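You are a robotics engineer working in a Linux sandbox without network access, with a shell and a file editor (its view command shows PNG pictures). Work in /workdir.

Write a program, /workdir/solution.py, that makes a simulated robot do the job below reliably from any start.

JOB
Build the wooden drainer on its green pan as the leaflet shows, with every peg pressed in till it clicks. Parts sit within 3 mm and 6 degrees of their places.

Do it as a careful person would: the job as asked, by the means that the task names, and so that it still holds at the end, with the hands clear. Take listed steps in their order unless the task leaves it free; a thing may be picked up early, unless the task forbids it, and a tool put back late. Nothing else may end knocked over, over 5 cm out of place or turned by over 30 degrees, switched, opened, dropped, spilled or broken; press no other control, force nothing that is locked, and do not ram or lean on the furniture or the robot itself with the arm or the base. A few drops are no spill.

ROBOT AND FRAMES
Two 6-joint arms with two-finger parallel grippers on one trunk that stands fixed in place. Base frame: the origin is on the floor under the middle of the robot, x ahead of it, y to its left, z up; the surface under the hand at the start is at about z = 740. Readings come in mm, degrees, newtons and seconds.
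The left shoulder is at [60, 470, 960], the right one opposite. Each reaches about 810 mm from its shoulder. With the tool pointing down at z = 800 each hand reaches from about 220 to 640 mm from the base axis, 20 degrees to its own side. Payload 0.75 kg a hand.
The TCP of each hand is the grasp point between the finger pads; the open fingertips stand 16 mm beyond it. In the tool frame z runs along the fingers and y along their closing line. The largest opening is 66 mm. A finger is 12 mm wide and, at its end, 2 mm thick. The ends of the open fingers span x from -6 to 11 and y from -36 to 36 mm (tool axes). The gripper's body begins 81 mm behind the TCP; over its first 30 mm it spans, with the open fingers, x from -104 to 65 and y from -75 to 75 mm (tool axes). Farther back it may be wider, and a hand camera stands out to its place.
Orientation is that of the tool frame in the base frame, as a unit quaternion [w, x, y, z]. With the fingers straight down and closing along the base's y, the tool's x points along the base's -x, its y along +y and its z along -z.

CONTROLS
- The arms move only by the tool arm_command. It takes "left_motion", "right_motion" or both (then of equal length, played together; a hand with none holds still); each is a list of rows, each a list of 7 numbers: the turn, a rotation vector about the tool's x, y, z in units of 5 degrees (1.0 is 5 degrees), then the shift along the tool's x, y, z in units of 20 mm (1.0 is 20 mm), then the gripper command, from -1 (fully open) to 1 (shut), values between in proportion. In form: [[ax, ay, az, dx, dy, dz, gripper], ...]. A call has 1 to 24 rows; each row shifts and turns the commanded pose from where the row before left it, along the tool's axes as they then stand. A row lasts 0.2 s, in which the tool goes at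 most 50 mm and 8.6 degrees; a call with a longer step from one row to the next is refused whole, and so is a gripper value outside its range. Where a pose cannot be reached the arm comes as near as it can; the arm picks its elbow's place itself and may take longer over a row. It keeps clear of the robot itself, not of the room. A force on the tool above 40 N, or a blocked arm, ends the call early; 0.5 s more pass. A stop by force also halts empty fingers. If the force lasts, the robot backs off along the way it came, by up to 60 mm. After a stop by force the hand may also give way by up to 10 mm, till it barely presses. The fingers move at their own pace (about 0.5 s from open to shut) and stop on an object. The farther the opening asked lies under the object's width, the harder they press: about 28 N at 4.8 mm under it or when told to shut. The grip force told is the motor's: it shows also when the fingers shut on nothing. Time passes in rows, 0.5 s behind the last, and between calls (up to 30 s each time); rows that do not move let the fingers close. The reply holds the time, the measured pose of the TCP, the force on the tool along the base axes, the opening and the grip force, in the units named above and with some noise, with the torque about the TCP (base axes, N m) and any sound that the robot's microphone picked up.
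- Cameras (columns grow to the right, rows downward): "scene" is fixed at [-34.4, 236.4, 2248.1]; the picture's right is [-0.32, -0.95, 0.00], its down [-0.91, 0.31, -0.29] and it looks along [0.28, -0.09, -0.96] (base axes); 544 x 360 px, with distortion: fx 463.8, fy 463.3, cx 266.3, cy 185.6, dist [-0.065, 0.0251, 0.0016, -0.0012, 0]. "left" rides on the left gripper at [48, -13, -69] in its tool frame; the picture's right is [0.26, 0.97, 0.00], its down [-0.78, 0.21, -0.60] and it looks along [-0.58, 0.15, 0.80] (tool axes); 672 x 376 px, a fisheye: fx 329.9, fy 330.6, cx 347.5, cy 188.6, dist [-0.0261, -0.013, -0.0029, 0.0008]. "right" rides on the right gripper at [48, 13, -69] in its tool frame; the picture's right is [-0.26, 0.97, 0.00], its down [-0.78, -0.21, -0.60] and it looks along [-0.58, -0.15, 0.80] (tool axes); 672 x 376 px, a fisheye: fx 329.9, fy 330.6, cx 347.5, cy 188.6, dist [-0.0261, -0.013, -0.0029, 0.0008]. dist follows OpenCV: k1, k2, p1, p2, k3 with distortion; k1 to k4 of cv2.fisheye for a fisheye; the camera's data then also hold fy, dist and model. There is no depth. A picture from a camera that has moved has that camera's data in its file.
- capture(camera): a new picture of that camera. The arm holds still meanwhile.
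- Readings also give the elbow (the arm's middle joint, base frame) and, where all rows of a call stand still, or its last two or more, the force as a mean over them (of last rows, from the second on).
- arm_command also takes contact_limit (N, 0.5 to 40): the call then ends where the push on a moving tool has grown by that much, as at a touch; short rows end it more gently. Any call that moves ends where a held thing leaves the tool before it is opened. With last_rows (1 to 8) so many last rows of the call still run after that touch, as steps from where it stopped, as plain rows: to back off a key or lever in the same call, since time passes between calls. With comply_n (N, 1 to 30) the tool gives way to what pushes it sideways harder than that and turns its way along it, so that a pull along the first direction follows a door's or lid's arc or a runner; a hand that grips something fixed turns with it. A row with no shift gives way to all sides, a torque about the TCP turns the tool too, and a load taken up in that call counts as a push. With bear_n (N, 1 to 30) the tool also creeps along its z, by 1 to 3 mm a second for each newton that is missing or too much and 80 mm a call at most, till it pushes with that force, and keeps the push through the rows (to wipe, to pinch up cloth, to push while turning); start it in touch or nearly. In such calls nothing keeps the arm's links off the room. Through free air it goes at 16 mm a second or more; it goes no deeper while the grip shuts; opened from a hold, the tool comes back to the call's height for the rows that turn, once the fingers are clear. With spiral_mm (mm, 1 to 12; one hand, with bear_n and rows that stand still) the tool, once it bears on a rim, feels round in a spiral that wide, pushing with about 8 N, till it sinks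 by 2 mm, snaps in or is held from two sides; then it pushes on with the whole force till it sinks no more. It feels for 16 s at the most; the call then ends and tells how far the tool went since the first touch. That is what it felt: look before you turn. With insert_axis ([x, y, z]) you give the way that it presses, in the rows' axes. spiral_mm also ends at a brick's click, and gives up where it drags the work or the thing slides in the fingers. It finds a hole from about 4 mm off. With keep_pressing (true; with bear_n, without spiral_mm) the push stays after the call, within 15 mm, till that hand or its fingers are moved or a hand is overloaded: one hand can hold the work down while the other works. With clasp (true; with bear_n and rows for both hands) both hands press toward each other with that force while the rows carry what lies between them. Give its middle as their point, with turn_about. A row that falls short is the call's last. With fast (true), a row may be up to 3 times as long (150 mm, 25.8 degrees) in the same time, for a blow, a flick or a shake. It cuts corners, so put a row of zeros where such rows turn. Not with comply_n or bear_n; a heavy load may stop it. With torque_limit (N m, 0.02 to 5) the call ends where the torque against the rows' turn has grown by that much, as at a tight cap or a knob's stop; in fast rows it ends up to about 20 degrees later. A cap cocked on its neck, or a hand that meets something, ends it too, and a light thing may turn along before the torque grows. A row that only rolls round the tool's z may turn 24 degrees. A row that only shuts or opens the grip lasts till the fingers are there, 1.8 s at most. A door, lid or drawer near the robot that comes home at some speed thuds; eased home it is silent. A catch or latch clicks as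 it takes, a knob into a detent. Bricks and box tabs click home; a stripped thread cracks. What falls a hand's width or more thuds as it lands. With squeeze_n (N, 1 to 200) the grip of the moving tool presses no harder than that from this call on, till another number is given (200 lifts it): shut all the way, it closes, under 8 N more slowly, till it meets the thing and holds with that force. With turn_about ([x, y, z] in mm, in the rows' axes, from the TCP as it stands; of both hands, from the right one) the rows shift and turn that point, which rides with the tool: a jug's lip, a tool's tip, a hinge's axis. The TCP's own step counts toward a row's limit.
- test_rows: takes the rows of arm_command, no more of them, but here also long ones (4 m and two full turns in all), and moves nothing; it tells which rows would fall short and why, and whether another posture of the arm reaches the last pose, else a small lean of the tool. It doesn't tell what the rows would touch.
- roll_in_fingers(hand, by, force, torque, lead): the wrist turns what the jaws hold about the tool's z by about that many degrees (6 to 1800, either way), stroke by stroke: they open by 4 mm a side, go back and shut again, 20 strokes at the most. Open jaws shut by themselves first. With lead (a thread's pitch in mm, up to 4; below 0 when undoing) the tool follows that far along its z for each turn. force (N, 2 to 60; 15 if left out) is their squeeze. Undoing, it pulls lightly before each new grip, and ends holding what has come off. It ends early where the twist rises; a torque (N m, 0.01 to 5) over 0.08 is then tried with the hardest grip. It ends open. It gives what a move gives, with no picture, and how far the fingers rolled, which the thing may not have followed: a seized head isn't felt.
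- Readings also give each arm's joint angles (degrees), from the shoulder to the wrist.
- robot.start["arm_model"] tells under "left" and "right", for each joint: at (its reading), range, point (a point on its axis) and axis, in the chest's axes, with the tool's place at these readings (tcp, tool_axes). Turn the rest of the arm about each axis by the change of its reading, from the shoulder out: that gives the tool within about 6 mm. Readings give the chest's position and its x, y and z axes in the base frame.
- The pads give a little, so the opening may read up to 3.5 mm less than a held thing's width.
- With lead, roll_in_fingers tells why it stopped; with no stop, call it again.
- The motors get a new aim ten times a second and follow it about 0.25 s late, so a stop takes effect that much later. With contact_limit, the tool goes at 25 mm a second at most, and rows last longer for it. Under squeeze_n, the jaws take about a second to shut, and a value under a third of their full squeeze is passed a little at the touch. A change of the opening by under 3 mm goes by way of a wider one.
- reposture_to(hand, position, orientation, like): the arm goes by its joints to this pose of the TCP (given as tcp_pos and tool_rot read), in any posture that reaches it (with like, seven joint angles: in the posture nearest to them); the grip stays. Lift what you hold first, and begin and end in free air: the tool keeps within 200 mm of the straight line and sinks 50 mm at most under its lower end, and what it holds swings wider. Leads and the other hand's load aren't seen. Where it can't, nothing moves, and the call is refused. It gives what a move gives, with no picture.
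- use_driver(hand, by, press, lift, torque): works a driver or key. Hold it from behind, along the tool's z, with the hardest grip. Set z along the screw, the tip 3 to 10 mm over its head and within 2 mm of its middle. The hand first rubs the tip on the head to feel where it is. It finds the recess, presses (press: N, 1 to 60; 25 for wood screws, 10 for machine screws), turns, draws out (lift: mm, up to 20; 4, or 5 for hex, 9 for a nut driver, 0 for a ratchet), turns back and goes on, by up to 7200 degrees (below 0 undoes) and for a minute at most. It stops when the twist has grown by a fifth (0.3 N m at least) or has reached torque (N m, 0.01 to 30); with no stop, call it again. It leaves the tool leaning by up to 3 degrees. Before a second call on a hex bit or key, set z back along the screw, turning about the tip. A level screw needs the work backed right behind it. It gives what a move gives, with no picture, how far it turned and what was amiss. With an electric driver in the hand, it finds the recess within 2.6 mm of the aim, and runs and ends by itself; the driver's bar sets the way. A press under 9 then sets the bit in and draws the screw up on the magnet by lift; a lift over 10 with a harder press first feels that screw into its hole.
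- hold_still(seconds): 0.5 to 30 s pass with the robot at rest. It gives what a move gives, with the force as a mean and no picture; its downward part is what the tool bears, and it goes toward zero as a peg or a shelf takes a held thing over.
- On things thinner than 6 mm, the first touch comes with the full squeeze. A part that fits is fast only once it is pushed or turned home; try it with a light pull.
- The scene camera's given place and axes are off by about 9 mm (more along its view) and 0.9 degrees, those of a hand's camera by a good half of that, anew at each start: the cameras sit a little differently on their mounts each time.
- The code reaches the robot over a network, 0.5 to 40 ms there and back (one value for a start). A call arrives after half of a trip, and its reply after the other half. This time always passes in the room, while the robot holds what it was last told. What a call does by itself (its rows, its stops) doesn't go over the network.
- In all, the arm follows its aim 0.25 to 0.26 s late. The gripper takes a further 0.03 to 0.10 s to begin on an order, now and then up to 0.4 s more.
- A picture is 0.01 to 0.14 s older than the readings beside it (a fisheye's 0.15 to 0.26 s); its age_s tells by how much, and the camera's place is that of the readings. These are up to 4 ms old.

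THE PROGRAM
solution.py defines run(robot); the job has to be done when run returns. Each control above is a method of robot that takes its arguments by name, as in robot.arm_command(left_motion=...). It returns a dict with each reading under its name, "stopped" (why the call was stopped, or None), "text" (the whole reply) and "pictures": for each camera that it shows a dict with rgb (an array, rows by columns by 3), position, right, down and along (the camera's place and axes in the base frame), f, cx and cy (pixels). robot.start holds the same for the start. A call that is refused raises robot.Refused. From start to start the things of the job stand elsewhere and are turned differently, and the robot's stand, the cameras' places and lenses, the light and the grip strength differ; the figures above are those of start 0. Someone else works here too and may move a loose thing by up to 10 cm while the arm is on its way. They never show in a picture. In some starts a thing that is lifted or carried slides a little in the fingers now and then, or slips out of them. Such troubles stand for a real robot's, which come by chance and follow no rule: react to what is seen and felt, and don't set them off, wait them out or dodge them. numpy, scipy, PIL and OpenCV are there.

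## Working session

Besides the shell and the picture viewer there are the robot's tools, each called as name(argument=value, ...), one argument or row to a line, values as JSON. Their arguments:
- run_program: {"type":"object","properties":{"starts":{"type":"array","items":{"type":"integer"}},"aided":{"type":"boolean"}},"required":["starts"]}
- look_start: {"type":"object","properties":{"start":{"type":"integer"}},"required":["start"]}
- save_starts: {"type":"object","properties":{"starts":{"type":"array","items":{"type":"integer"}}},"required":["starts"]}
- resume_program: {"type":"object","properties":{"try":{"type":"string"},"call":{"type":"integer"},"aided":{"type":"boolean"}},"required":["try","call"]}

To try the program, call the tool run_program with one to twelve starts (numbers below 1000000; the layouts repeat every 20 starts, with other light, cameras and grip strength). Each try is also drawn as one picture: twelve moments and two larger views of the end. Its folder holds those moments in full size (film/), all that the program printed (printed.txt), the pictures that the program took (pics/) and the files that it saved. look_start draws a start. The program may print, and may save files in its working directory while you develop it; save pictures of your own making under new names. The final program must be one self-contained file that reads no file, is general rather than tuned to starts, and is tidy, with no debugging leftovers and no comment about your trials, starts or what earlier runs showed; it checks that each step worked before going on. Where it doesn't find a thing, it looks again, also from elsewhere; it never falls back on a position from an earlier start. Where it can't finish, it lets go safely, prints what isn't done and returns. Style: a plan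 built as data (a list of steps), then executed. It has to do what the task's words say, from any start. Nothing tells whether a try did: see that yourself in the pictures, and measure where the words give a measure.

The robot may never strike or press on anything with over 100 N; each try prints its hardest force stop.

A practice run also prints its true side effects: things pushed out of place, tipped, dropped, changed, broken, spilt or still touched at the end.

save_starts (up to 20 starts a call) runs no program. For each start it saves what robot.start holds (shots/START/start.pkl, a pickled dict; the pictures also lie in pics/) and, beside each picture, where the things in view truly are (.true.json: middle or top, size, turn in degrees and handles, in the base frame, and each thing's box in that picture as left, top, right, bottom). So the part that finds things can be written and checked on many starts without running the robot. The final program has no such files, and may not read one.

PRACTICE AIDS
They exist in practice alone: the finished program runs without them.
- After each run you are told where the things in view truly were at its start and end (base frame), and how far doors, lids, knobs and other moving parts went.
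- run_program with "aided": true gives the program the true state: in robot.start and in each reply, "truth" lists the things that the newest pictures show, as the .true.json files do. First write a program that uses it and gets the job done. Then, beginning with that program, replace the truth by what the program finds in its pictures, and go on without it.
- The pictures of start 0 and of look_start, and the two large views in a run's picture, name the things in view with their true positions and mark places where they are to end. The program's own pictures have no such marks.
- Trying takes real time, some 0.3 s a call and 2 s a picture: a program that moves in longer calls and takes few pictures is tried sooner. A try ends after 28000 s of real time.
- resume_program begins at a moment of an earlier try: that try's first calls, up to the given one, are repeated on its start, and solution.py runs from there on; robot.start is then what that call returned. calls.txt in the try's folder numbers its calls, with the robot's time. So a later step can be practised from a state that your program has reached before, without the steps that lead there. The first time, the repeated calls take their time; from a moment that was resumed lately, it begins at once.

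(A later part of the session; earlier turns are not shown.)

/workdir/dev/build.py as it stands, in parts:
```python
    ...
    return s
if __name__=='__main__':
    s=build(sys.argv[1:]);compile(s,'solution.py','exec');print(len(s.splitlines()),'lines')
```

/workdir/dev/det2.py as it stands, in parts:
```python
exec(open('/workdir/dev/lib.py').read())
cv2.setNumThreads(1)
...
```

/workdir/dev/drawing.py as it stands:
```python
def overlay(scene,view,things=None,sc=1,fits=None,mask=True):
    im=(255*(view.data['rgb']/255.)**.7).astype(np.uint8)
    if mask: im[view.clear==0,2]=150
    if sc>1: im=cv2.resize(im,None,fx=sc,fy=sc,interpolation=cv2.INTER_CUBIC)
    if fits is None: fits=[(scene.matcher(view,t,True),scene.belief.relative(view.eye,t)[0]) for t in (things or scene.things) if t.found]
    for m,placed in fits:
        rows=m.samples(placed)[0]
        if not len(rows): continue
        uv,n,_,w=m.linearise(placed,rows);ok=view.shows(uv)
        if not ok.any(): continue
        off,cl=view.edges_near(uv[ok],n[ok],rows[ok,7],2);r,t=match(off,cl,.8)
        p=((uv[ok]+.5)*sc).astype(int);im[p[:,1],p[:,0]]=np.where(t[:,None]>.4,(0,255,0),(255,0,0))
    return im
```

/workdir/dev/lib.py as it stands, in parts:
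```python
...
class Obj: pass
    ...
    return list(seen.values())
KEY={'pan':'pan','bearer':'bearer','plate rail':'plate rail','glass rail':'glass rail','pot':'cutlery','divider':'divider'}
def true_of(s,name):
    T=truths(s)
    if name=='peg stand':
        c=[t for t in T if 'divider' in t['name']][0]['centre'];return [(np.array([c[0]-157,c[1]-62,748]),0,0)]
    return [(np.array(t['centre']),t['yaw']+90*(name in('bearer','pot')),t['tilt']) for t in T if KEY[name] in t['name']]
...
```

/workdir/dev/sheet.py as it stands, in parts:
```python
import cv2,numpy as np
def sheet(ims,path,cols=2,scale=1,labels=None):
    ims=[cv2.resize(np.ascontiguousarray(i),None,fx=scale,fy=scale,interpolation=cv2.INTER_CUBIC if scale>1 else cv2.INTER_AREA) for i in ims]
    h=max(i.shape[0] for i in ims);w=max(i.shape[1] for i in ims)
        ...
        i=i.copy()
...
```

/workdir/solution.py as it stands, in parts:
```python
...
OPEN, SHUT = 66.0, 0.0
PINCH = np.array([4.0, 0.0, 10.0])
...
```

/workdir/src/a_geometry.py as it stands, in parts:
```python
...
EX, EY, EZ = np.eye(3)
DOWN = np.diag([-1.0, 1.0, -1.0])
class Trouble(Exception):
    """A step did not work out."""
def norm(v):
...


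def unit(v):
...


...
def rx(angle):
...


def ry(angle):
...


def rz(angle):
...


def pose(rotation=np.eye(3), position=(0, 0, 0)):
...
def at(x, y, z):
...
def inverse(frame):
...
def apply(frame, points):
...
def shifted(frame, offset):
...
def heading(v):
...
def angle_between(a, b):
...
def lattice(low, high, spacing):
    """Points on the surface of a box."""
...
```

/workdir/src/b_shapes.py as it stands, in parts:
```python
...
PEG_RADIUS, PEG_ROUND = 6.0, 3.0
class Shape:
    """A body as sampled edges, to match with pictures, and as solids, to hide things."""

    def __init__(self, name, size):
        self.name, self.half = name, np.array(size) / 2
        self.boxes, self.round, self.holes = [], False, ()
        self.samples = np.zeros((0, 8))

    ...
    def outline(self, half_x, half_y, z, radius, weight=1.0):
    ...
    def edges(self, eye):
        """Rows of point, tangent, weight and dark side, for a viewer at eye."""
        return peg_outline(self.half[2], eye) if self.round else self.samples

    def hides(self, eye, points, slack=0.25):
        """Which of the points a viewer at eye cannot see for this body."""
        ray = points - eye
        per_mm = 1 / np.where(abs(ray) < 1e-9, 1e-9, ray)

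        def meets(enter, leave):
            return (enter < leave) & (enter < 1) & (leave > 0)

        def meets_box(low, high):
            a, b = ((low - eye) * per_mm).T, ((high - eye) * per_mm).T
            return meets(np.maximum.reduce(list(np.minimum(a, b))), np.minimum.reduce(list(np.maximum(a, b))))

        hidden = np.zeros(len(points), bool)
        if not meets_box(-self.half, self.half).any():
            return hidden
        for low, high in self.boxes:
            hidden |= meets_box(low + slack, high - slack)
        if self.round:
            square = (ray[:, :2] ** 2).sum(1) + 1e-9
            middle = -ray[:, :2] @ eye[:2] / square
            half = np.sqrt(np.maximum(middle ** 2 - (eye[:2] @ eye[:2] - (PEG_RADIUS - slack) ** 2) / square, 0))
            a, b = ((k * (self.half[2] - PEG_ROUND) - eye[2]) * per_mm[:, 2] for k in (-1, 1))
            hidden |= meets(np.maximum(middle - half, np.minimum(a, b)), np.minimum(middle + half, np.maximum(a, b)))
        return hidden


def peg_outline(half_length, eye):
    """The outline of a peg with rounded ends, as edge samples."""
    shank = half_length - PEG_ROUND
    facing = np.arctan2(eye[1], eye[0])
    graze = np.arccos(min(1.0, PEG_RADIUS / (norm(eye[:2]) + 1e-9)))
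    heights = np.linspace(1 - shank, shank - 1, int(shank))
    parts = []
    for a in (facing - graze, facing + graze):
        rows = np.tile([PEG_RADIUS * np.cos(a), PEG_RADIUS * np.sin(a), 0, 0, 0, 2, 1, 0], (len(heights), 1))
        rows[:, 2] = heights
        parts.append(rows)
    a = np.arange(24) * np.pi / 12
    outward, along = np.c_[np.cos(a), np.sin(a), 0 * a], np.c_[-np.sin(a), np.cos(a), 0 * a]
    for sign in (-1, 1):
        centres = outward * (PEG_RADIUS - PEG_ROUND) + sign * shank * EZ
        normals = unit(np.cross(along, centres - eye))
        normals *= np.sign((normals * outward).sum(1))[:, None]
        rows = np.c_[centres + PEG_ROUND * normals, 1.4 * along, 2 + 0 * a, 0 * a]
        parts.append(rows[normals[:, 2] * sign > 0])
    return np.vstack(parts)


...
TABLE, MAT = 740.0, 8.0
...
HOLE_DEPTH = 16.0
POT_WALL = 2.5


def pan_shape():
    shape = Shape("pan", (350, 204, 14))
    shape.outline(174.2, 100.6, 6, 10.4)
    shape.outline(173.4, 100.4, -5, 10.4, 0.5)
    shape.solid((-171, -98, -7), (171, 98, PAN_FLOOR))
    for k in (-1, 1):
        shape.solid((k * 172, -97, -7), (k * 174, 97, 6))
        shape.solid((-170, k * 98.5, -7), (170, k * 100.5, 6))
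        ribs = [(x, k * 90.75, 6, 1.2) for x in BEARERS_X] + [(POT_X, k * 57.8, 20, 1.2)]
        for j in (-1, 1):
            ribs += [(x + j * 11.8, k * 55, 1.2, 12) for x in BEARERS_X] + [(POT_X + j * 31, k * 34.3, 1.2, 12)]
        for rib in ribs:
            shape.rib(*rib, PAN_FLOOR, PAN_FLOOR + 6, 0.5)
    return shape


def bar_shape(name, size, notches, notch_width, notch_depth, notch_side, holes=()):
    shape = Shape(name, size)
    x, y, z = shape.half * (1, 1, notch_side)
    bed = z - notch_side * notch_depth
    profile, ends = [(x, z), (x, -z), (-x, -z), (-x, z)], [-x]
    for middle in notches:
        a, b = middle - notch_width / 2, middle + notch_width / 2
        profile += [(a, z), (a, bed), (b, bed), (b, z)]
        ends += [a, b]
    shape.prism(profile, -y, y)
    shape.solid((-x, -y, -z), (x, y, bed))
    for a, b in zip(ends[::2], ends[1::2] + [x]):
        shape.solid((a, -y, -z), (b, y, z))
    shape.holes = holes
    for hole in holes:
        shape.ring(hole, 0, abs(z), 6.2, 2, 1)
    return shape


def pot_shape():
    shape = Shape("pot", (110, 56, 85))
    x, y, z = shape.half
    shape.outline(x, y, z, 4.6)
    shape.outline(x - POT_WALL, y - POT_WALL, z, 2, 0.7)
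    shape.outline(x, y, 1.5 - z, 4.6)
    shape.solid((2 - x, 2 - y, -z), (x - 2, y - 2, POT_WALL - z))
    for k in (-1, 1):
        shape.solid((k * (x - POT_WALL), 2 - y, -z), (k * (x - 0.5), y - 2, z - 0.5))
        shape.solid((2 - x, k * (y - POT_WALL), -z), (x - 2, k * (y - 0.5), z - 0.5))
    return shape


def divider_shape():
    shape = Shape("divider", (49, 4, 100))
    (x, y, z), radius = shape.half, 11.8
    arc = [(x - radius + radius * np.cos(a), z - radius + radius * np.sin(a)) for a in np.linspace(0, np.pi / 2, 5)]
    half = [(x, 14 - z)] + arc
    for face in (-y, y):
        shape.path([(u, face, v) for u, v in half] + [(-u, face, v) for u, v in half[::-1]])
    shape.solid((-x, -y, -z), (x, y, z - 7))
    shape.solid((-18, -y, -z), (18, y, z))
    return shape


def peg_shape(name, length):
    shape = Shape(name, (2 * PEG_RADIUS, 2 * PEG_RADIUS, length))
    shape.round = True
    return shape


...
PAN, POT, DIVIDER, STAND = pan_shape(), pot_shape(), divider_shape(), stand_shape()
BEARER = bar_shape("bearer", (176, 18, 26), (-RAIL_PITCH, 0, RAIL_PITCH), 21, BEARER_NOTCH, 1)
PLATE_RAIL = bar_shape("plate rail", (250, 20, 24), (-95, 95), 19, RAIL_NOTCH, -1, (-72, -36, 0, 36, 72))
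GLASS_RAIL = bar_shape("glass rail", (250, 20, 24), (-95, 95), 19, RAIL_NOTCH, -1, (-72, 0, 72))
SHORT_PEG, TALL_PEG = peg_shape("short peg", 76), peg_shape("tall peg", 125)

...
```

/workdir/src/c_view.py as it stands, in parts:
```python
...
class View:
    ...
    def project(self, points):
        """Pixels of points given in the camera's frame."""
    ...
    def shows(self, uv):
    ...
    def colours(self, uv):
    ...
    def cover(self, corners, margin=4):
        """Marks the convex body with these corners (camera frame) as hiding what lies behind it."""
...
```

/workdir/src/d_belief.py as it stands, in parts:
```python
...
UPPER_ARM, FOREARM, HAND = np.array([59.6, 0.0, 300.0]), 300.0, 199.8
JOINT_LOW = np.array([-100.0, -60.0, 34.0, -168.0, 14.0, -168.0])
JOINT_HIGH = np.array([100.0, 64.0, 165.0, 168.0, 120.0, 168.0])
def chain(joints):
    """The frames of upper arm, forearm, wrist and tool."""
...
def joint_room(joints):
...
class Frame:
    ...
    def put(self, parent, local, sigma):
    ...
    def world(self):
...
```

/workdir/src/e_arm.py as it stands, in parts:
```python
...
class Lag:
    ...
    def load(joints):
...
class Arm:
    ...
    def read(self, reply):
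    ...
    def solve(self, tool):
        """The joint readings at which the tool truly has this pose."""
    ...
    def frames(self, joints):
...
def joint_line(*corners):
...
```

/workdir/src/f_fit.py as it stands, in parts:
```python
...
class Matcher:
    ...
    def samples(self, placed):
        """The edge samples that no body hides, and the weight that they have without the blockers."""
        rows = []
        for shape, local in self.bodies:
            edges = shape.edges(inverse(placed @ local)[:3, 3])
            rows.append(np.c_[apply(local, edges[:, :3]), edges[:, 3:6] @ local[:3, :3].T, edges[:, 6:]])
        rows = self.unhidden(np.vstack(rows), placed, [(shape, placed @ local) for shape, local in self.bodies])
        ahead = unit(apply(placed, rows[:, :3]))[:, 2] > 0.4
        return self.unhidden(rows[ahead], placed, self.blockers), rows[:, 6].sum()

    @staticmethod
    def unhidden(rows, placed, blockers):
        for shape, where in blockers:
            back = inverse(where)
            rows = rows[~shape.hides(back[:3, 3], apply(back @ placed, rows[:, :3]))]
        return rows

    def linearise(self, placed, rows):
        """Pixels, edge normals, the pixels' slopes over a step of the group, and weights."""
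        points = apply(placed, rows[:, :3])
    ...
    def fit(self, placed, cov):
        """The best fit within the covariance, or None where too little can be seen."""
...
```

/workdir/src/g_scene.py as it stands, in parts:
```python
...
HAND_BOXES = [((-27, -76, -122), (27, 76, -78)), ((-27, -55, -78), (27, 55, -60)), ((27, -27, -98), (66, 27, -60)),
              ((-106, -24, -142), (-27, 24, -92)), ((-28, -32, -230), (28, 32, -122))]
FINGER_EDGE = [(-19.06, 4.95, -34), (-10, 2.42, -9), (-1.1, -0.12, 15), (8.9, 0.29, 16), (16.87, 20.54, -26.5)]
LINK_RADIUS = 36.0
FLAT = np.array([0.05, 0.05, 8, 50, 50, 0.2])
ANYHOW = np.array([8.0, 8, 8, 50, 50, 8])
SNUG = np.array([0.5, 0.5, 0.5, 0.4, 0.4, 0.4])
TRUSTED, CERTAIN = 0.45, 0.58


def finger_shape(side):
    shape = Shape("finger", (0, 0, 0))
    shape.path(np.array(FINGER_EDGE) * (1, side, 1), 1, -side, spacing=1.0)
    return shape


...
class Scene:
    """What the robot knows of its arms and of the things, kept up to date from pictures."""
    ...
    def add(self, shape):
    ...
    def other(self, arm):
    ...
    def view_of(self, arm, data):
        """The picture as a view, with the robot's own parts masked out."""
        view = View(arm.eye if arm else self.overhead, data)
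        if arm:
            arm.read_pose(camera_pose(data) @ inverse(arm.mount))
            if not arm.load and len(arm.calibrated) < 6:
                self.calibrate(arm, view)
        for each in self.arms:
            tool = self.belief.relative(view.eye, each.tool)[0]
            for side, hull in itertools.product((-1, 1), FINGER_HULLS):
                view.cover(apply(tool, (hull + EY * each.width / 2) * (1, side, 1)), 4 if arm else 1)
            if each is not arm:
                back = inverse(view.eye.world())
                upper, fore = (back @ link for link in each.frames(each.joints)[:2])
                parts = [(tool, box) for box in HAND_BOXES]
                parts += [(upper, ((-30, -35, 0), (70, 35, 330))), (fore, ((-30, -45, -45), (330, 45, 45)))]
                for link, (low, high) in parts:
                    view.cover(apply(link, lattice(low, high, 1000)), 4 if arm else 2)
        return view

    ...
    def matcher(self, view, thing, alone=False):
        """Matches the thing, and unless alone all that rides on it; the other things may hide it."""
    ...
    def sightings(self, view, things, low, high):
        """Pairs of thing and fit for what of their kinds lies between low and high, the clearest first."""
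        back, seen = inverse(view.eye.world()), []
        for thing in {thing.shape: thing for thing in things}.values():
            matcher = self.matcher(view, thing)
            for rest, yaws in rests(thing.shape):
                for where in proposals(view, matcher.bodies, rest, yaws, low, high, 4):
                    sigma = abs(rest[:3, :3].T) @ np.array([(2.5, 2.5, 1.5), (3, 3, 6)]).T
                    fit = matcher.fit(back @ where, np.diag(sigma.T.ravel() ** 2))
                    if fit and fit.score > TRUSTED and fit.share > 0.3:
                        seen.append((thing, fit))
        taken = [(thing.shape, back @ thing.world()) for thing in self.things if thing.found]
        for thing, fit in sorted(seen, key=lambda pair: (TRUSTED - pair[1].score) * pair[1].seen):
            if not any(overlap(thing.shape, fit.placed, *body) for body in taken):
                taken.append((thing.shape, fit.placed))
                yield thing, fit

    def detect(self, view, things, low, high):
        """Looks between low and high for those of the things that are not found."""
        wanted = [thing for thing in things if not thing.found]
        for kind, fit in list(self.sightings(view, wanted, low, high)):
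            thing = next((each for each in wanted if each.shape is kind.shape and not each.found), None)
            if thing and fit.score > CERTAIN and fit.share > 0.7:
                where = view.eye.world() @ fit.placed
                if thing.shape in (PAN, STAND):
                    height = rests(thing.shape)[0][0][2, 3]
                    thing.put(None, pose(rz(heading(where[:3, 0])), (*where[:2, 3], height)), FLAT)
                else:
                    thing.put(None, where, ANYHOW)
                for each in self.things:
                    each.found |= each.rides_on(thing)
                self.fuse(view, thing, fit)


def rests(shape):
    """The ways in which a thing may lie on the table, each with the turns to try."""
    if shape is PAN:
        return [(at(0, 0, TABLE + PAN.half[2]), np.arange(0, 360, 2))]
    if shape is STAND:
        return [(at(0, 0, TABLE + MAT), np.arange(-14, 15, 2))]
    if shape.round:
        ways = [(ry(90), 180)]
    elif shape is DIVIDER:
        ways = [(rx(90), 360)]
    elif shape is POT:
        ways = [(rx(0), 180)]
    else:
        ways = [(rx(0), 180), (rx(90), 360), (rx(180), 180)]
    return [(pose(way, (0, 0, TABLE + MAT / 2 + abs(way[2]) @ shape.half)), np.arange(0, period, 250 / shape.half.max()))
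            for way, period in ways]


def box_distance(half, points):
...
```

View /workdir/view/a.png

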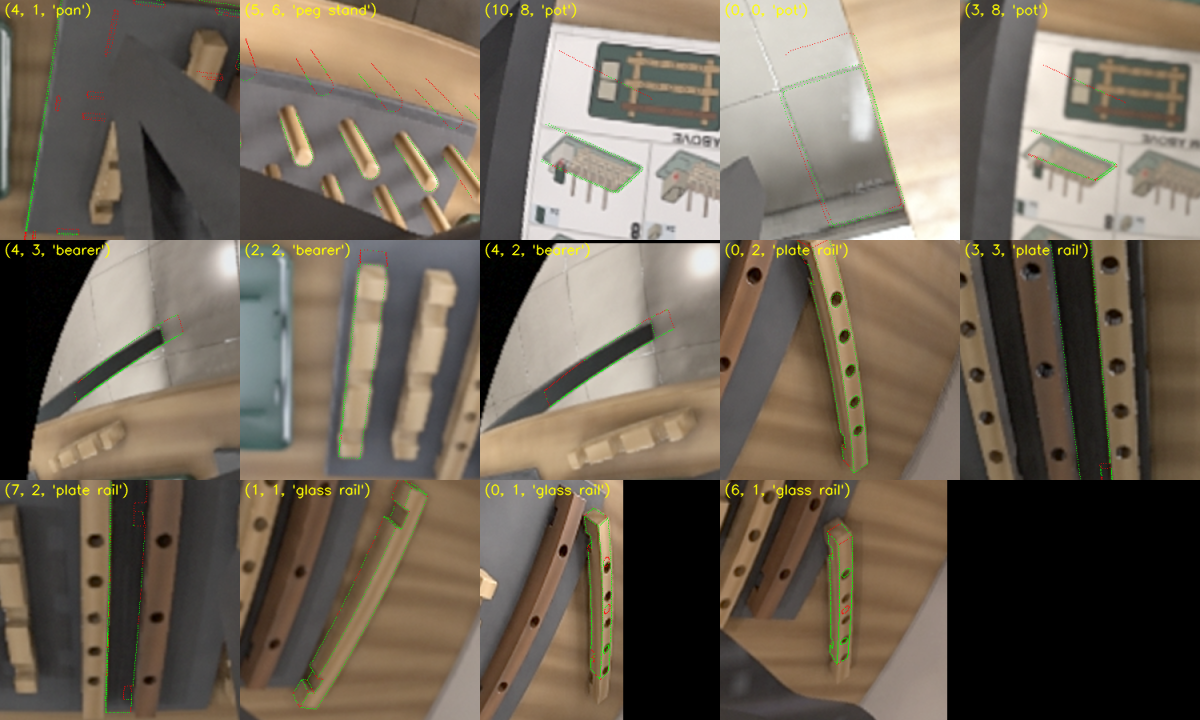

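```bash
cd /workdir; python - <<'E'
s=open('src/b_shapes.py').read()
s=s.replace('''    def __init__(self, name, size):
        self.name, self.half = name, np.array(size) / 2
        self.boxes, self.round, self.holes = [], False, ()
''','''    def __init__(self, name, size, tint=None):
        self.name, self.half, self.tint = name, np.array(size) / 2, tint
        self.boxes, self.round, self.holes, self.corner = [], False, (), 0.0
''')
s=s.replace('''        return peg_outline(self.half[2], eye) if self.round else self.samples
''','''        if self.round:
            return peg_outline(self.half[2], eye)
        parts = [self.samples]
        for quarter in itertools.product((-1, 1), (-1, 1)) if self.corner else ():
            centre = (self.half[:2] - self.corner) * quarter
            rows = flanks(centre, self.corner, self.half[2] - 3, eye)
            parts.append(rows[((rows[:, :2] - centre) * quarter > 0).all(1)])
        return np.vstack(parts)

    def core(self):
        """Points inside the body."""
        boxes = self.boxes or [(-self.half * EZ, self.half * EZ)]
        return np.vstack([lattice(np.minimum(a + 3, (a + b) / 2), np.maximum(b - 3, (a + b) / 2), 15) for a, b in boxes])
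''')
a=s.index('def peg_outline');b=s.index('    a = np.arange(24) * np.pi / 12')
s=s[:a]+'''def flanks(centre, radius, half_length, eye):
    """The two lines where an upright cylinder curves out of sight, as edge samples."""
    aside = eye[:2] - centre
    graze = np.arccos(min(1.0, radius / (norm(aside) + 1e-9)))
    angles = np.repeat(np.arctan2(aside[1], aside[0]) + np.array([-graze, graze]), int(half_length))
    rows = np.tile([*centre, 0, 0, 0, 2, 1, 0.0], (len(angles), 1))
    rows[:, :2] += radius * np.c_[np.cos(angles), np.sin(angles)]
    rows[:, 2] = np.tile(np.linspace(1 - half_length, half_length - 1, int(half_length)), 2)
    return rows


def peg_outline(half_length, eye):
    """The outline of a peg with rounded ends, as edge samples."""
    shank = half_length - PEG_ROUND
    parts = [flanks((0, 0), PEG_RADIUS, shank, eye)]
'''+s[b:]
s=s.replace("POT_WALL = 2.5\n",'''POT_WALL = 2.5

# Tints are ranges of log(red / blue) and of log(red * blue / green ** 2).
LIGHT_WOOD, DARK_WOOD = ((0.36, -0.2), (0.9, -0.04)), ((0.42, -0.02), (1.0, 0.15))
GREEN, CREAM = ((-0.4, -0.6), (0.2, -0.17)), ((-0.05, -0.12), (0.38, 0.05))
''')
s=s.replace('(350, 204, 14))','(350, 204, 14), GREEN)').replace('(110, 56, 85))','(110, 56, 85), CREAM)').replace('(49, 4, 100))','(49, 4, 100), GREEN)')
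s=s.replace('''    shape.outline(x, y, z, 4.6)''','''    shape.corner = 4.6
    shape.outline(x, y, z, shape.corner)''').replace("1.5 - z, 4.6)","1.5 - z, shape.corner)")
s=s.replace('def bar_shape(name, size, notches','def bar_shape(name, size, tint, notches').replace('shape = Shape(name, size)\n','shape = Shape(name, size, tint)\n')
s=s.replace('def peg_shape(name, length)','def peg_shape(name, length, tint)').replace('2 * PEG_RADIUS, length))','2 * PEG_RADIUS, length), tint)')
s=s.replace('(176, 18, 26), ','(176, 18, 26), LIGHT_WOOD, ').replace('"plate rail", (250, 20, 24), ','"plate rail", (250, 20, 24), LIGHT_WOOD, ').replace('"glass rail", (250, 20, 24), ','"glass rail", (250, 20, 24), DARK_WOOD, ')
s=s.replace('"short peg", 76)','"short peg", 76, LIGHT_WOOD)').replace('"tall peg", 125)','"tall peg", 125, DARK_WOOD)')
open('src/b_shapes.py','w').write(s)

s=open('src/f_fit.py').read()
s=s.replace('''    @staticmethod
    def floor(''','''    def tint_match(self, placed):
        """From 0.6 to 1, how well the colour of the first body suits it."""
        shape, local = self.bodies[0]
        uv = self.view.project(apply(placed @ local, shape.core()))
        uv = uv[self.view.shows(uv)]
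        if shape.tint is None or not len(uv):
            return 1.0
        tint = np.median(np.log(self.view.colours(uv[None])[0].clip(0) + 3) @ [[1, 1], [0, -2], [-1, 1]], 0)
        return max(0.6, 1 - abs(tint - np.clip(tint, *shape.tint)) @ (1, 2))

    @staticmethod
    def floor(''')
open('src/f_fit.py','w').write(s)

s=open('src/g_scene.py').read()
s=s.replace("for rest, yaws in rests(thing.shape):","for rest, yaws, odds in rests(thing.shape):")
s=s.replace("seen.append((thing, fit))","seen.append((thing, fit._replace(score=fit.score * odds * matcher.tint_match(fit.placed))))")
s=s.replace("np.arange(0, 360, 2))]","np.arange(0, 360, 2), 1.0)]").replace("np.arange(-14, 15, 2))]","np.arange(-14, 15, 2), 1.0)]")
s=s.replace("ways = [(ry(90), 180)]","ways = [(ry(90), 180, 1.0)]").replace("ways = [(rx(90), 360)]","ways = [(rx(90), 360, 1.0)]").replace("ways = [(rx(0), 180)]","ways = [(rx(0), 180, 1.0)]")
s=s.replace("ways = [(rx(0), 180), (rx(90), 360), (rx(180), 180)]","ways = [(rx(0), 180, 1.0), (rx(90), 360, 0.94), (rx(180), 180, 0.86)]")
s=s.replace('''250 / shape.half.max()))
            for way, period in ways]''','''250 / shape.half.max()), odds)
            for way, period, odds in ways]''').replace("each with the turns to try.","each with the turns to try and its odds.")
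s=s.replace("fit.share > 0.7:","fit.share > (0.5 if thing is self.pan else 0.7):")
s=s.replace("TRUSTED, CERTAIN = 0.45, 0.58","TRUSTED, CERTAIN = 0.45, 0.6")
s=s.replace('''                back = inverse(view.eye.world())
                upper, fore = (back @ link for link in each.frames(each.joints)[:2])
                parts = [(tool, box) for box in HAND_BOXES]
                parts += [(upper, ((-30, -35, 0), (70, 35, 330))), (fore, ((-30, -45, -45), (330, 45, 45)))]
                for link, (low, high) in parts:
                    view.cover(apply(link, lattice(low, high, 1000)), 4 if arm else 2)
''','''                for frame, half in arm_boxes(each.frames(each.joints)):
                    view.cover(apply(inverse(view.eye.world()) @ frame, lattice(-half, half, 1000)), 4 if arm else 2)
''')
s=s.replace('''def finger_shape(''','''def box(frame, low, high):
    return frame @ at(*np.add(low, high) / 2), abs(np.subtract(high, low)) / 2


def arm_boxes(links):
    upper, fore, _, tool = links
    return [box(upper, (-30, -35, 0), (70, 35, 330)), box(fore, (-30, -45, -30), (330, 45, 30))] + [
        box(tool, *corners) for corners in HAND_BOXES]


def finger_shape(''').replace("LINK_RADIUS = 36.0\n","")
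open('src/g_scene.py','w').write(s)
E
cat > src/h_grasps.py <<'E'
# ---------------------------------------------------------------- grasps
# A hold is the thing's pose in the tool's frame. With drop, the fingers cannot
# follow the thing all the way home and let it slide the last millimetres.

Grasp = namedtuple("Grasp", "hold width cost drop")


def symmetries(shape):
    if shape.round:
        turns = pose(rz(np.arange(0, 360, 15)))
        return np.vstack([turns, pose(ry(180)) @ turns])
    return pose(rz(np.array([0, 180])))


def pinches(point, inward, closing, width, tilts, cost=0.0, drop=0.0):
    """Grasps at a point of the thing, with the tool leaning about its closing line by each of the tilts."""
    upright = np.column_stack([np.cross(closing, inward), closing, inward])
    return [Grasp(inverse(pose(upright @ ry(tilt), point) @ at(*-PINCH)), width, cost, drop) for tilt in tilts]


def grasps(shape):
    """The ways to hold a thing, leaving out those that its symmetries give."""
    x, y, z = shape.half
    tilts, found = (0, -8, 8, -16, 16, -24, 24, -32, 32, -40, 40, -50, 50, -62, 62, -75, 75), []
    if shape.round:
        found += pinches((0, 0, z - 14), -EZ, EY, 2 * y, range(-45, 46, 5))
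        found += pinches((0, 0, min(z - 14, 24)), -EZ, EY, 2 * y, (-90, -75, -60, 60, 75, 90), 1.0)
    elif shape is POT:
        for offset in (0, -25, 25, -42, 42):
            found += pinches((offset, 0, z - 14), -EZ, EY, 2 * y, tilts, abs(offset) / 30)
        for side in (-1, 1):
            found += pinches((side * (x - POT_WALL / 2), 0, z - 14), -EZ, EX, POT_WALL, tilts[:9], 2.5)
    elif shape is DIVIDER:
        for offset in (0, -12, 12):
            found += pinches((offset, 0, z - 12), -EZ, EY, 2 * y, tilts, abs(offset) / 20, 5.0)
            found += pinches((1.3 * offset, 0, z - 26), -EZ, EY, 2 * y, tilts, 1.5, 19.0)
        found += pinches((0, 0, z - 19), -EZ, EX, 2 * x, tilts, 2.0, 12.0)
    else:
        offsets = (-31, 31, -80, 80) if shape is BEARER else (-18, 18, -50, 50, -72, 72)
        for offset, side in itertools.product(offsets, (-1, 1)):
            cost = (offset / 45) ** 2
            found += pinches((offset, 0, side * (16 - z)), -side * EZ, EY, 2 * y, tilts, cost)
            found += pinches((offset, 15.5 - y, 0), -EY, side * EZ, 2 * z, tilts, cost)
    return found


# ---------------------------------------------------------------- clearance

def finger_points():
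    points = []
    for z in np.r_[16, 12, np.arange(6, -61, -8)]:
        far, near, outer = -2 - 0.37 * (16 - z), 9 + 0.22 * (16 - z), 2 + 0.44 * (16 - z)
        points.append(lattice((far, 0, z), (near, outer, z), 10))
    return np.vstack(points)


FINGER_POINTS = finger_points()
BODY_POINTS = np.vstack([lattice(low, high, 22) for low, high in HAND_BOXES])
FOREARM_POINTS = np.outer(np.linspace(0, FOREARM, 9), EX)


def hand_points(opening):
    """Points of the hand in the tool's frame, and the room that each needs."""
    finger = FINGER_POINTS + EY * opening / 2
    points = np.vstack([finger, finger * (1, -1, 1), BODY_POINTS])
    return points, np.r_[np.ones(2 * len(finger)), np.full(len(BODY_POINTS), 8.0)]


def finger_boxes(tool, opening):
    return [box(tool, (-2 - 0.37 * back, side * opening / 2, 16 - back), (9 + 0.22 * back, side * (opening / 2 + 2 + 0.44 * back), front))
            for back, front in ((12, 16), (30, 4), (52, -14), (76, -36)) for side in (-1, 1)]


def clearance(points, radii, boxes, enough=30.0):
    """For each set of points, the least room to spare from the boxes."""
    least = np.full(points.shape[:-1], enough)
    lowest = points[..., 2] - radii - enough
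    for frame, half in boxes:
        near = lowest < frame[2, 3] + abs(frame[2, :3]) @ half
        if near.any():
            room = box_distance(half, apply(inverse(frame), points[near])) - np.broadcast_to(radii, near.shape)[near]
            least[near] = np.minimum(least[near], room)
    return least.min(-1)
E
cat > src/i_planner.py <<'E'
# ---------------------------------------------------------------- planning

Option = namedtuple("Option", "cost arm grasp turned joints")
Meeting = namedtuple("Meeting", "giver_joints grasp turned")
HANDOVER_COST = 3.0
STAND_OFF = 60.0


def strain(joints):
    """How awkward a posture is; infinite beyond the joints' limits."""
    room = joint_room(joints)
    twist = (joints[..., 3] / 120) ** 2 + (joints[..., 5] / 220) ** 2
    return np.where(room < 0, np.inf, twist + np.maximum(0, 1 - room / 8) ** 2)


class Planner:
    """Chooses grasps, meeting places and routes that keep clear of everything known."""

    def __init__(self, scene):
        self.scene = scene

    def room(self):
        """The table, the robot's trunk, the leaflet behind the pan and the wall at the table's left end."""
        boxes = [box(at(0, 0, TABLE), (0, -1000, -100), (1200, 1000, 0)), box(pose(), (-300, -300, 0), (60, 300, 1600))]
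        if self.scene.stand.found and self.scene.pan.found:
            (x, y), middle = self.scene.stand.local[:2, 3], self.scene.pan.local[1, 3]
            boxes.append(box(pose(ry(30), (x + 230, middle, TABLE)), (0, -260, 0), (150, 260, 305)))
            boxes.append(box(at(x, y + 1037, TABLE), (-800, 0, 0), (800, 300, 1000)))
        return boxes

    def obstacles(self, ignore=(), arm=None):
        """Boxes of the room and the things, and of that arm if one is given."""
        boxes = self.room() + [(thing.world(), thing.shape.half) for thing in self.scene.things
                               if thing.found and thing not in ignore]
        if arm:
            boxes += arm_boxes(arm.frames(arm.joints)) + finger_boxes(arm.tool.world(), arm.width)
        return boxes

    @staticmethod
    def room_at(arm, joints, opening, boxes, load=None):
        _, fore, _, tool = arm.frames(joints)
        points, radii = hand_points(opening)
        if load:
            points = np.vstack([points, apply(load.local, lattice(-load.shape.half, load.shape.half, 12))])
            radii = np.pad(radii, (0, len(points) - len(radii)))
        points = np.concatenate([apply(tool, points), apply(fore, FOREARM_POINTS)], -2)
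        return clearance(points, np.r_[radii, np.full(len(FOREARM_POINTS), 48.0)], boxes)

    def route(self, arm, goal, opening):
        """A joint path to the goal: straight if that is free, else over raised waypoints."""
        boxes = self.obstacles([arm.load], self.scene.other(arm))
        ends = np.array([arm.joints, goal])
        tools = arm.frames(ends)[-1]
        end_room = self.room_at(arm, ends, opening, boxes, arm.load)
        inward = unit((arm.base.local[:3, 3] - tools[:, :3, 3]) * (1, 1, 0))
        lifts = [(0, 0), (30, 0), (70, 10), (120, 40), (190, 70), (110, 130), (260, 120)]
        for pair in sorted(itertools.product(lifts, lifts), key=np.sum):
            up, back = np.transpose(pair)[:, :, None]
            via = np.where(up > 0, arm.solve(shifted(tools, up * EZ + back * inward)).clip(JOINT_LOW, JOINT_HIGH), ends)
            path = joint_line(ends[0], *via, ends[1])
            travelled = norm((path[:, None] - ends) * (8, 8, 6, 2, 3, 1))
            needed = np.minimum(18, (end_room - 1.5 + 0.15 * travelled).min(1))
            if all((self.room_at(arm, path[k::4], opening, boxes, arm.load) > needed[k::4]).all() for k in (0, 2, 1, 3)):
                return path
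        raise Trouble(f"the {arm.side} arm finds no free way")

    def vantage(self, arm, point, distance, unlike=()):
        """Joints from which the hand's camera sees the point well, from another side than the ones tried."""
        turns, leans = (grid.ravel() for grid in np.meshgrid(np.arange(-120, 121, 15), np.arange(-20, 41, 6)))
        tools = pose(rz(heading(point - arm.base.local[:3, 3]) + turns) @ ry(-leans) @ DOWN)
        eyes = tools @ arm.eye.local
        rays = eyes[:, :3, :3] @ unit((0, -0.17, 1))
        joints = arm.solve(shifted(tools, point - distance * rays - eyes[:, :3, 3]))
        costs = strain(joints) + (angle_between(rays, -EZ) / 30) ** 2 + (leans / 40) ** 2
        for ray in unlike:
            costs += 3 * np.exp(-(angle_between(rays, ray) / 20) ** 2)
        boxes = self.obstacles([arm.load], self.scene.other(arm))
        for k in np.argsort(costs)[:np.isfinite(costs).sum()]:
            if self.room_at(arm, joints[k], OPEN, boxes, arm.load) > 20:
                return costs[k], joints[k], rays[k]
        return np.inf, None, None

    def options(self, thing, where, arm, ways, lift, placing=False):
        """For each grasp, the easiest free posture that has the thing at this pose or a like one; best first."""
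        turned = symmetries(thing.shape)
        boxes = self.obstacles([thing])
        tools = (where @ turned)[None] @ inverse(np.array([grasp.hold for grasp in ways]))[:, None]
        if placing:
            tools = shifted(tools, np.array([grasp.drop for grasp in ways])[:, None, None] * EZ)
        joints = arm.solve(shifted(tools[:, :, None], np.outer((0, lift / 2, lift), EZ)))
        lean = angle_between(tools[..., :3, 2], -EZ)
        costs = strain(joints).max(-1) + np.where(lean < 65, (lean / (16 if placing else 35)) ** 2, np.inf)
        found = []
        for grasp, grasp_costs, postures in zip(ways, costs, joints):
            for k in np.argsort(grasp_costs)[:min(8, np.isfinite(grasp_costs).sum())]:
                room = self.room_at(arm, postures[k], min(OPEN, grasp.width + 6), boxes).min()
                if room > -1:
                    found.append(Option(grasp_costs[k] + grasp.cost / 2 + max(0, 2 - room) / 2, arm, grasp, turned[k], postures[k, 0]))
                    break
        return sorted(found, key=lambda option: option.cost)

    def best_pick(self, thing, seat, lift):
        """The pick from which the thing gets to its seat most easily, and the cost of the whole way."""
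        ways, arms = grasps(thing.shape), self.scene.arms
        picks = [option for arm in arms for option in self.options(thing, thing.world(), arm, ways, 35)]
        places = [option for arm in arms for option in self.options(thing, seat, arm, ways, lift, True)]
        pairs = [(pick.cost + place.cost + HANDOVER_COST * (pick.arm is not place.arm), pick, place)
                 for pick in picks for place in places if pick.arm is not place.arm or pick.grasp is place.grasp]
        for cost, pick, place in sorted(pairs, key=lambda pair: pair[0])[:1500]:
            if pick.arm is place.arm or self.meeting(thing, pick.arm, pick.grasp, pick.joints, place):
                return pick._replace(cost=cost)
        raise Trouble(f"no way is found to take the {thing.name} to its place")

    def meeting(self, thing, giver, grasp, coming_from, place):
        """Where the giver can hold the thing out, so that the other hand gets the grasp that it needs."""
        turned, opening = symmetries(thing.shape), min(OPEN, place.grasp.width + 14)
        takes = grasp.hold @ turned @ inverse(place.grasp.hold)
        apart = norm(apply(takes, -90 * EZ) + 90 * EZ) > 100
        turned, takes = turned[apart], takes[apart]
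        if not len(takes):
            return None
        hand = [box(pose(), *corners) for corners in HAND_BOXES] + finger_boxes(pose(), grasp.width + 4)
        points, radii = hand_points(opening)
        free = clearance(apply(takes, points), radii, hand) > 5
        turned, takes = turned[free], takes[free]
        if not len(takes):
            return None
        random = np.random.default_rng(0)
        spots = random.uniform((-60, -120, TABLE + 150), (50, 120, TABLE + 290), (1500, 3)) + self.scene.stand.local[0, 3] * EX
        tools = pose(Rotation.random(len(spots), random).as_matrix(), spots) @ inverse(grasp.hold)
        giving = giver.solve(tools)
        costs = strain(giving) + (norm(giving - coming_from) / 200) ** 2 + (spots[:, 2] - TABLE) / 300
        best = np.argsort(costs)[:200]
        tools, giving, costs = tools[best], giving[best], costs[best]
        taking = place.arm.solve(tools[:, None, None] @ takes[None, :, None] @ pose(position=np.outer((0, -STAND_OFF), EZ)))
        leaving = giver.solve(tools @ at(0, 0, -STAND_OFF))
        costs = (costs + strain(leaving))[:, None] + strain(taking).sum(-1) + (norm(taking[:, :, 0] - place.joints) / 200) ** 2
        boxes = self.obstacles([thing])
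        for i, k in zip(*np.unravel_index(np.argsort(costs, None)[:min(40, np.isfinite(costs).sum())], costs.shape)):
            if (self.room_at(giver, np.array([giving[i], leaving[i]]), OPEN, boxes).min() > 20
                    and self.room_at(place.arm, taking[i, k], OPEN, boxes + arm_boxes(giver.frames(giving[i]))[:2]).min() > 20
                    and clearance(apply(tools[i] @ grasp.hold, thing.shape.core()), 6, boxes) > 20):
                return Meeting(giving[i], place.grasp, turned[k])
        return None
E
cat > dev/plan0.py <<'E'
exec(open('/workdir/dev/lib.py').read())
def true_scene(s):
    r=Obj();r.start=pickle.load(open(f'/workdir/shots/{s}/start.pkl','rb'));S=Scene(r)
    for n in('pan','peg stand','pot','bearer','plate rail','glass rail'):
        for t,(c,y,tl) in zip([t for t in S.things if t.name==n],true_of(s,n)): t.local=pose(rz(y)@rx(90*(tl>45)),c)
    for t in S.things: t.found=True
    return S
def seats(S):
    g,p1,p2,b1,b2=S.bars;pegs=S.things[8:21]
    yield b1,S.pan,pose(rz(90),(-130,0,10)),30
    yield b2,S.pan,pose(rz(90),(60,0,10)),30
    for t,y in((g,62),(p1,0),(p2,-62)): yield t,S.pan,at(-35,y,17),40
    for t,(r,x) in zip(pegs[10:]+pegs[:10],[(r,x) for r in(g,p1,p2) for x in r.shape.holes]): yield t,r,at(x,0,12-HOLE_DEPTH+t.shape.half[2]),40
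    yield S.pot,S.pan,pose(rz(90),(133,0,39.5)),30
    yield S.divider,S.pot,pose(rz(90),(0,0,10)),100
def job(a):
    s,pull=a;S=true_scene(s);P=Planner(S);o=[];t0=time.process_time();S.pan.local[0,3]-=pull
    for t,par,l,lift in seats(S):
        try:
            p=P.best_pick(t,par.world()@l,lift)
            b=min([x for a in S.arms for x in P.options(t,par.world()@l,a,grasps(t.shape),lift,True)],key=lambda x:x.cost)
            o.append(f'{p.arm.side[0]}{p.cost:.0f}{b.arm.side[0].upper()}{angle_between(chain(b.joints)[-1][:3,2],-EZ):.0f}')
        except Trouble: o.append('XX')
        t.put(par,l,SNUG)
    return f'{s} {pull} t{time.process_time()-t0:.0f} '+' '.join(o[:5])+' | '+' '.join(o[5:8])+' | '+' '.join(o[8:13:2])+' | '+' '.join(o[18:])
if __name__=='__main__':
    from multiprocessing import Pool
    print('\n'.join(Pool(2).map(job,[(s,0) for s in range(20)]+[(s,45) for s in (2,4,7,12,14,15,16,17)]+[(4,88)])))
E
export OMP_NUM_THREADS=1 OPENBLAS_NUM_THREADS=1; time python dev/plan0.py 2>&1 | tail -50
```

```text
0 0 t22 l2L0 l2L0 l0L0 l0L0 l0L0 | r3L0 r3L0 r4L10 | l2L0 r3L0 r3L0 | r0R8 r1R8
1 0 t9 l2L0 l7R0 l2L8 l6L0 l0L0 | r3L5 r5L20 r3R25 | r3L0 r3L5 r1R10 | r0R0 r0R0
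2 0 t8 XX l2L0 l0L0 l1L8 l5L16 | r1L10 r3L0 r3L0 | r5L25 r3L5 r3L5 | r5L0 r8L0
3 0 t14 l2L0 l5L0 l1L8 l0L0 l0L0 | r3L0 r4L10 r5L20 | r3L0 r3L0 r2L5 | r0R0 r0R8
4 0 t5 l5L0 r5R0 XX XX l3L16 | r9L35 r19R60 r8R40 | r5L20 r6R35 r3R25 | r2R8 r4R16
5 0 t14 l2L0 l5L0 l1L8 l0L0 l0L0 | r3L0 r3L10 r5L20 | r3L0 r3L0 r4L10 | r3R16 r8R32
6 0 t14 l2L0 l2L0 l0L0 l0L0 l0L0 | r3L0 r3L5 r3L15 | r3L0 r3L0 r1L0 | r0R0 r0R0
7 0 t6 l2L0 XX XX l3L16 l1L8 | r5L25 r9L35 r9R40 | r3L10 r5L20 r4R25 | r1R8 r4R16
8 0 t10 l2L0 l3L0 l1L8 l0L0 l0L0 | r3L5 r4L15 r5L25 | r3L0 r3L0 r3L10 | r3R8 r4R24
9 0 t7 l2L0 l7R0 l5L16 l1L8 l0L0 | r4L15 r6L25 r5R30 | r3L0 r4L10 r2R20 | r0R0 r1R8
10 0 t13 l2L0 l2R0 l0L0 l0L0 l0L0 | r3L0 r3L5 r1L15 | r3L0 r2L0 r0L5 | r0R0 r0R0
11 0 t11 l2L0 l5L0 l1L8 l0L0 l0L0 | r3L0 r4L15 r5L25 | r3L0 r3L0 r2L10 | r2R0 r1R8
12 0 t6 l2L0 l7R0 XX l2L8 l0L0 | r5L20 r7L30 r6R35 | r3L5 r4L15 r2R20 | r0R8 r1R8
13 0 t14 l2L0 l3L0 l1L8 l0L0 l0L0 | r3L0 r4L10 r5L20 | l3L0 r3L0 r3L5 | r2R8 r4R24
14 0 t6 l2L0 l8R0 l5L16 l1L8 l0L0 | r4L15 r7L30 r9R40 | r3L0 r4L15 r3R25 | r2R8 r4R16
15 0 t7 l2L0 l7R0 XX l2L8 l0L0 | r5L20 r7L30 r6R35 | r3L5 r4L15 r2R20 | r4R0 r1R8
16 0 t6 l2L0 l6L0 l4L16 l0L0 l0L0 | r4L15 r5L20 r7L30 | r3L0 r3L5 r4L15 | r7R24 r15R50
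17 0 t5 l2L0 XX XX l2L8 l0L0 | r5L20 r7L30 r10L40 | r3L5 r4L15 r7L25 | r3R16 r9R32
18 0 t19 l2L0 l2L0 l0L0 l0L0 l0L0 | r3L0 r3L5 r4L15 | l2L0 r3L0 r3L0 | r1R8 r3R16
19 0 t21 l2L0 l2L0 l0L0 l0L0 l0L0 | r3L0 r3L0 r4L10 | l2L0 r3L0 r3L0 | r0R8 r1R8
2 45 t10 l5R0 l2L0 l0L0 l0L0 l1L8 | r0L5 r3L0 r3L0 | r2L10 r3L0 r3L5 | r5L0 r8L0
4 45 t6 l2L0 XX XX l4L16 l1L8 | r6L25 r8L40 r4R30 | r4L10 r3R25 r1R15 | r2R0 r4R8
7 45 t7 l2L0 l7R0 l5L16 l1L8 l0L0 | r4L15 r6L25 r5R30 | r3L0 r4L15 r2R20 | r0R0 r3R8
12 45 t9 l2L0 l7R0 l3L16 l1L8 l0L0 | r4L15 r5L25 r3R25 | r3L0 r3L10 r1R15 | r0R0 r0R0
14 45 t7 l2L0 l7R0 l2L8 l0L0 l0L0 | r3L5 r5L20 r6L35 | r3L0 r3L5 r2R15 | r2R0 r3R8
15 45 t9 l2L0 l7R0 l3L8 l1L8 l0L0 | r3L10 r5L20 r3R25 | r3L0 r3L10 r0R10 | r4R0 r0R0
16 45 t7 l2L0 l3L0 l1L8 l0L0 l0L0 | r3L0 r3L10 r5L20 | r3L0 r3L0 r3L10 | r5R16 r10L32
17 45 t7 l2L0 XX l3L8 l0L0 l0L0 | r3L10 r5L20 r7L30 | r3L0 r3L5 r5L20 | r2R8 r5R24
4 88 t7 l2L0 XX l6L24 l2L8 l0R8 | r5L20 r5L30 r2R20 | r3L5 r2L15 r0R5 | r2R0 r4R0
real	2m30.571s
user	4m44.766s
sys	0m1.568s
```

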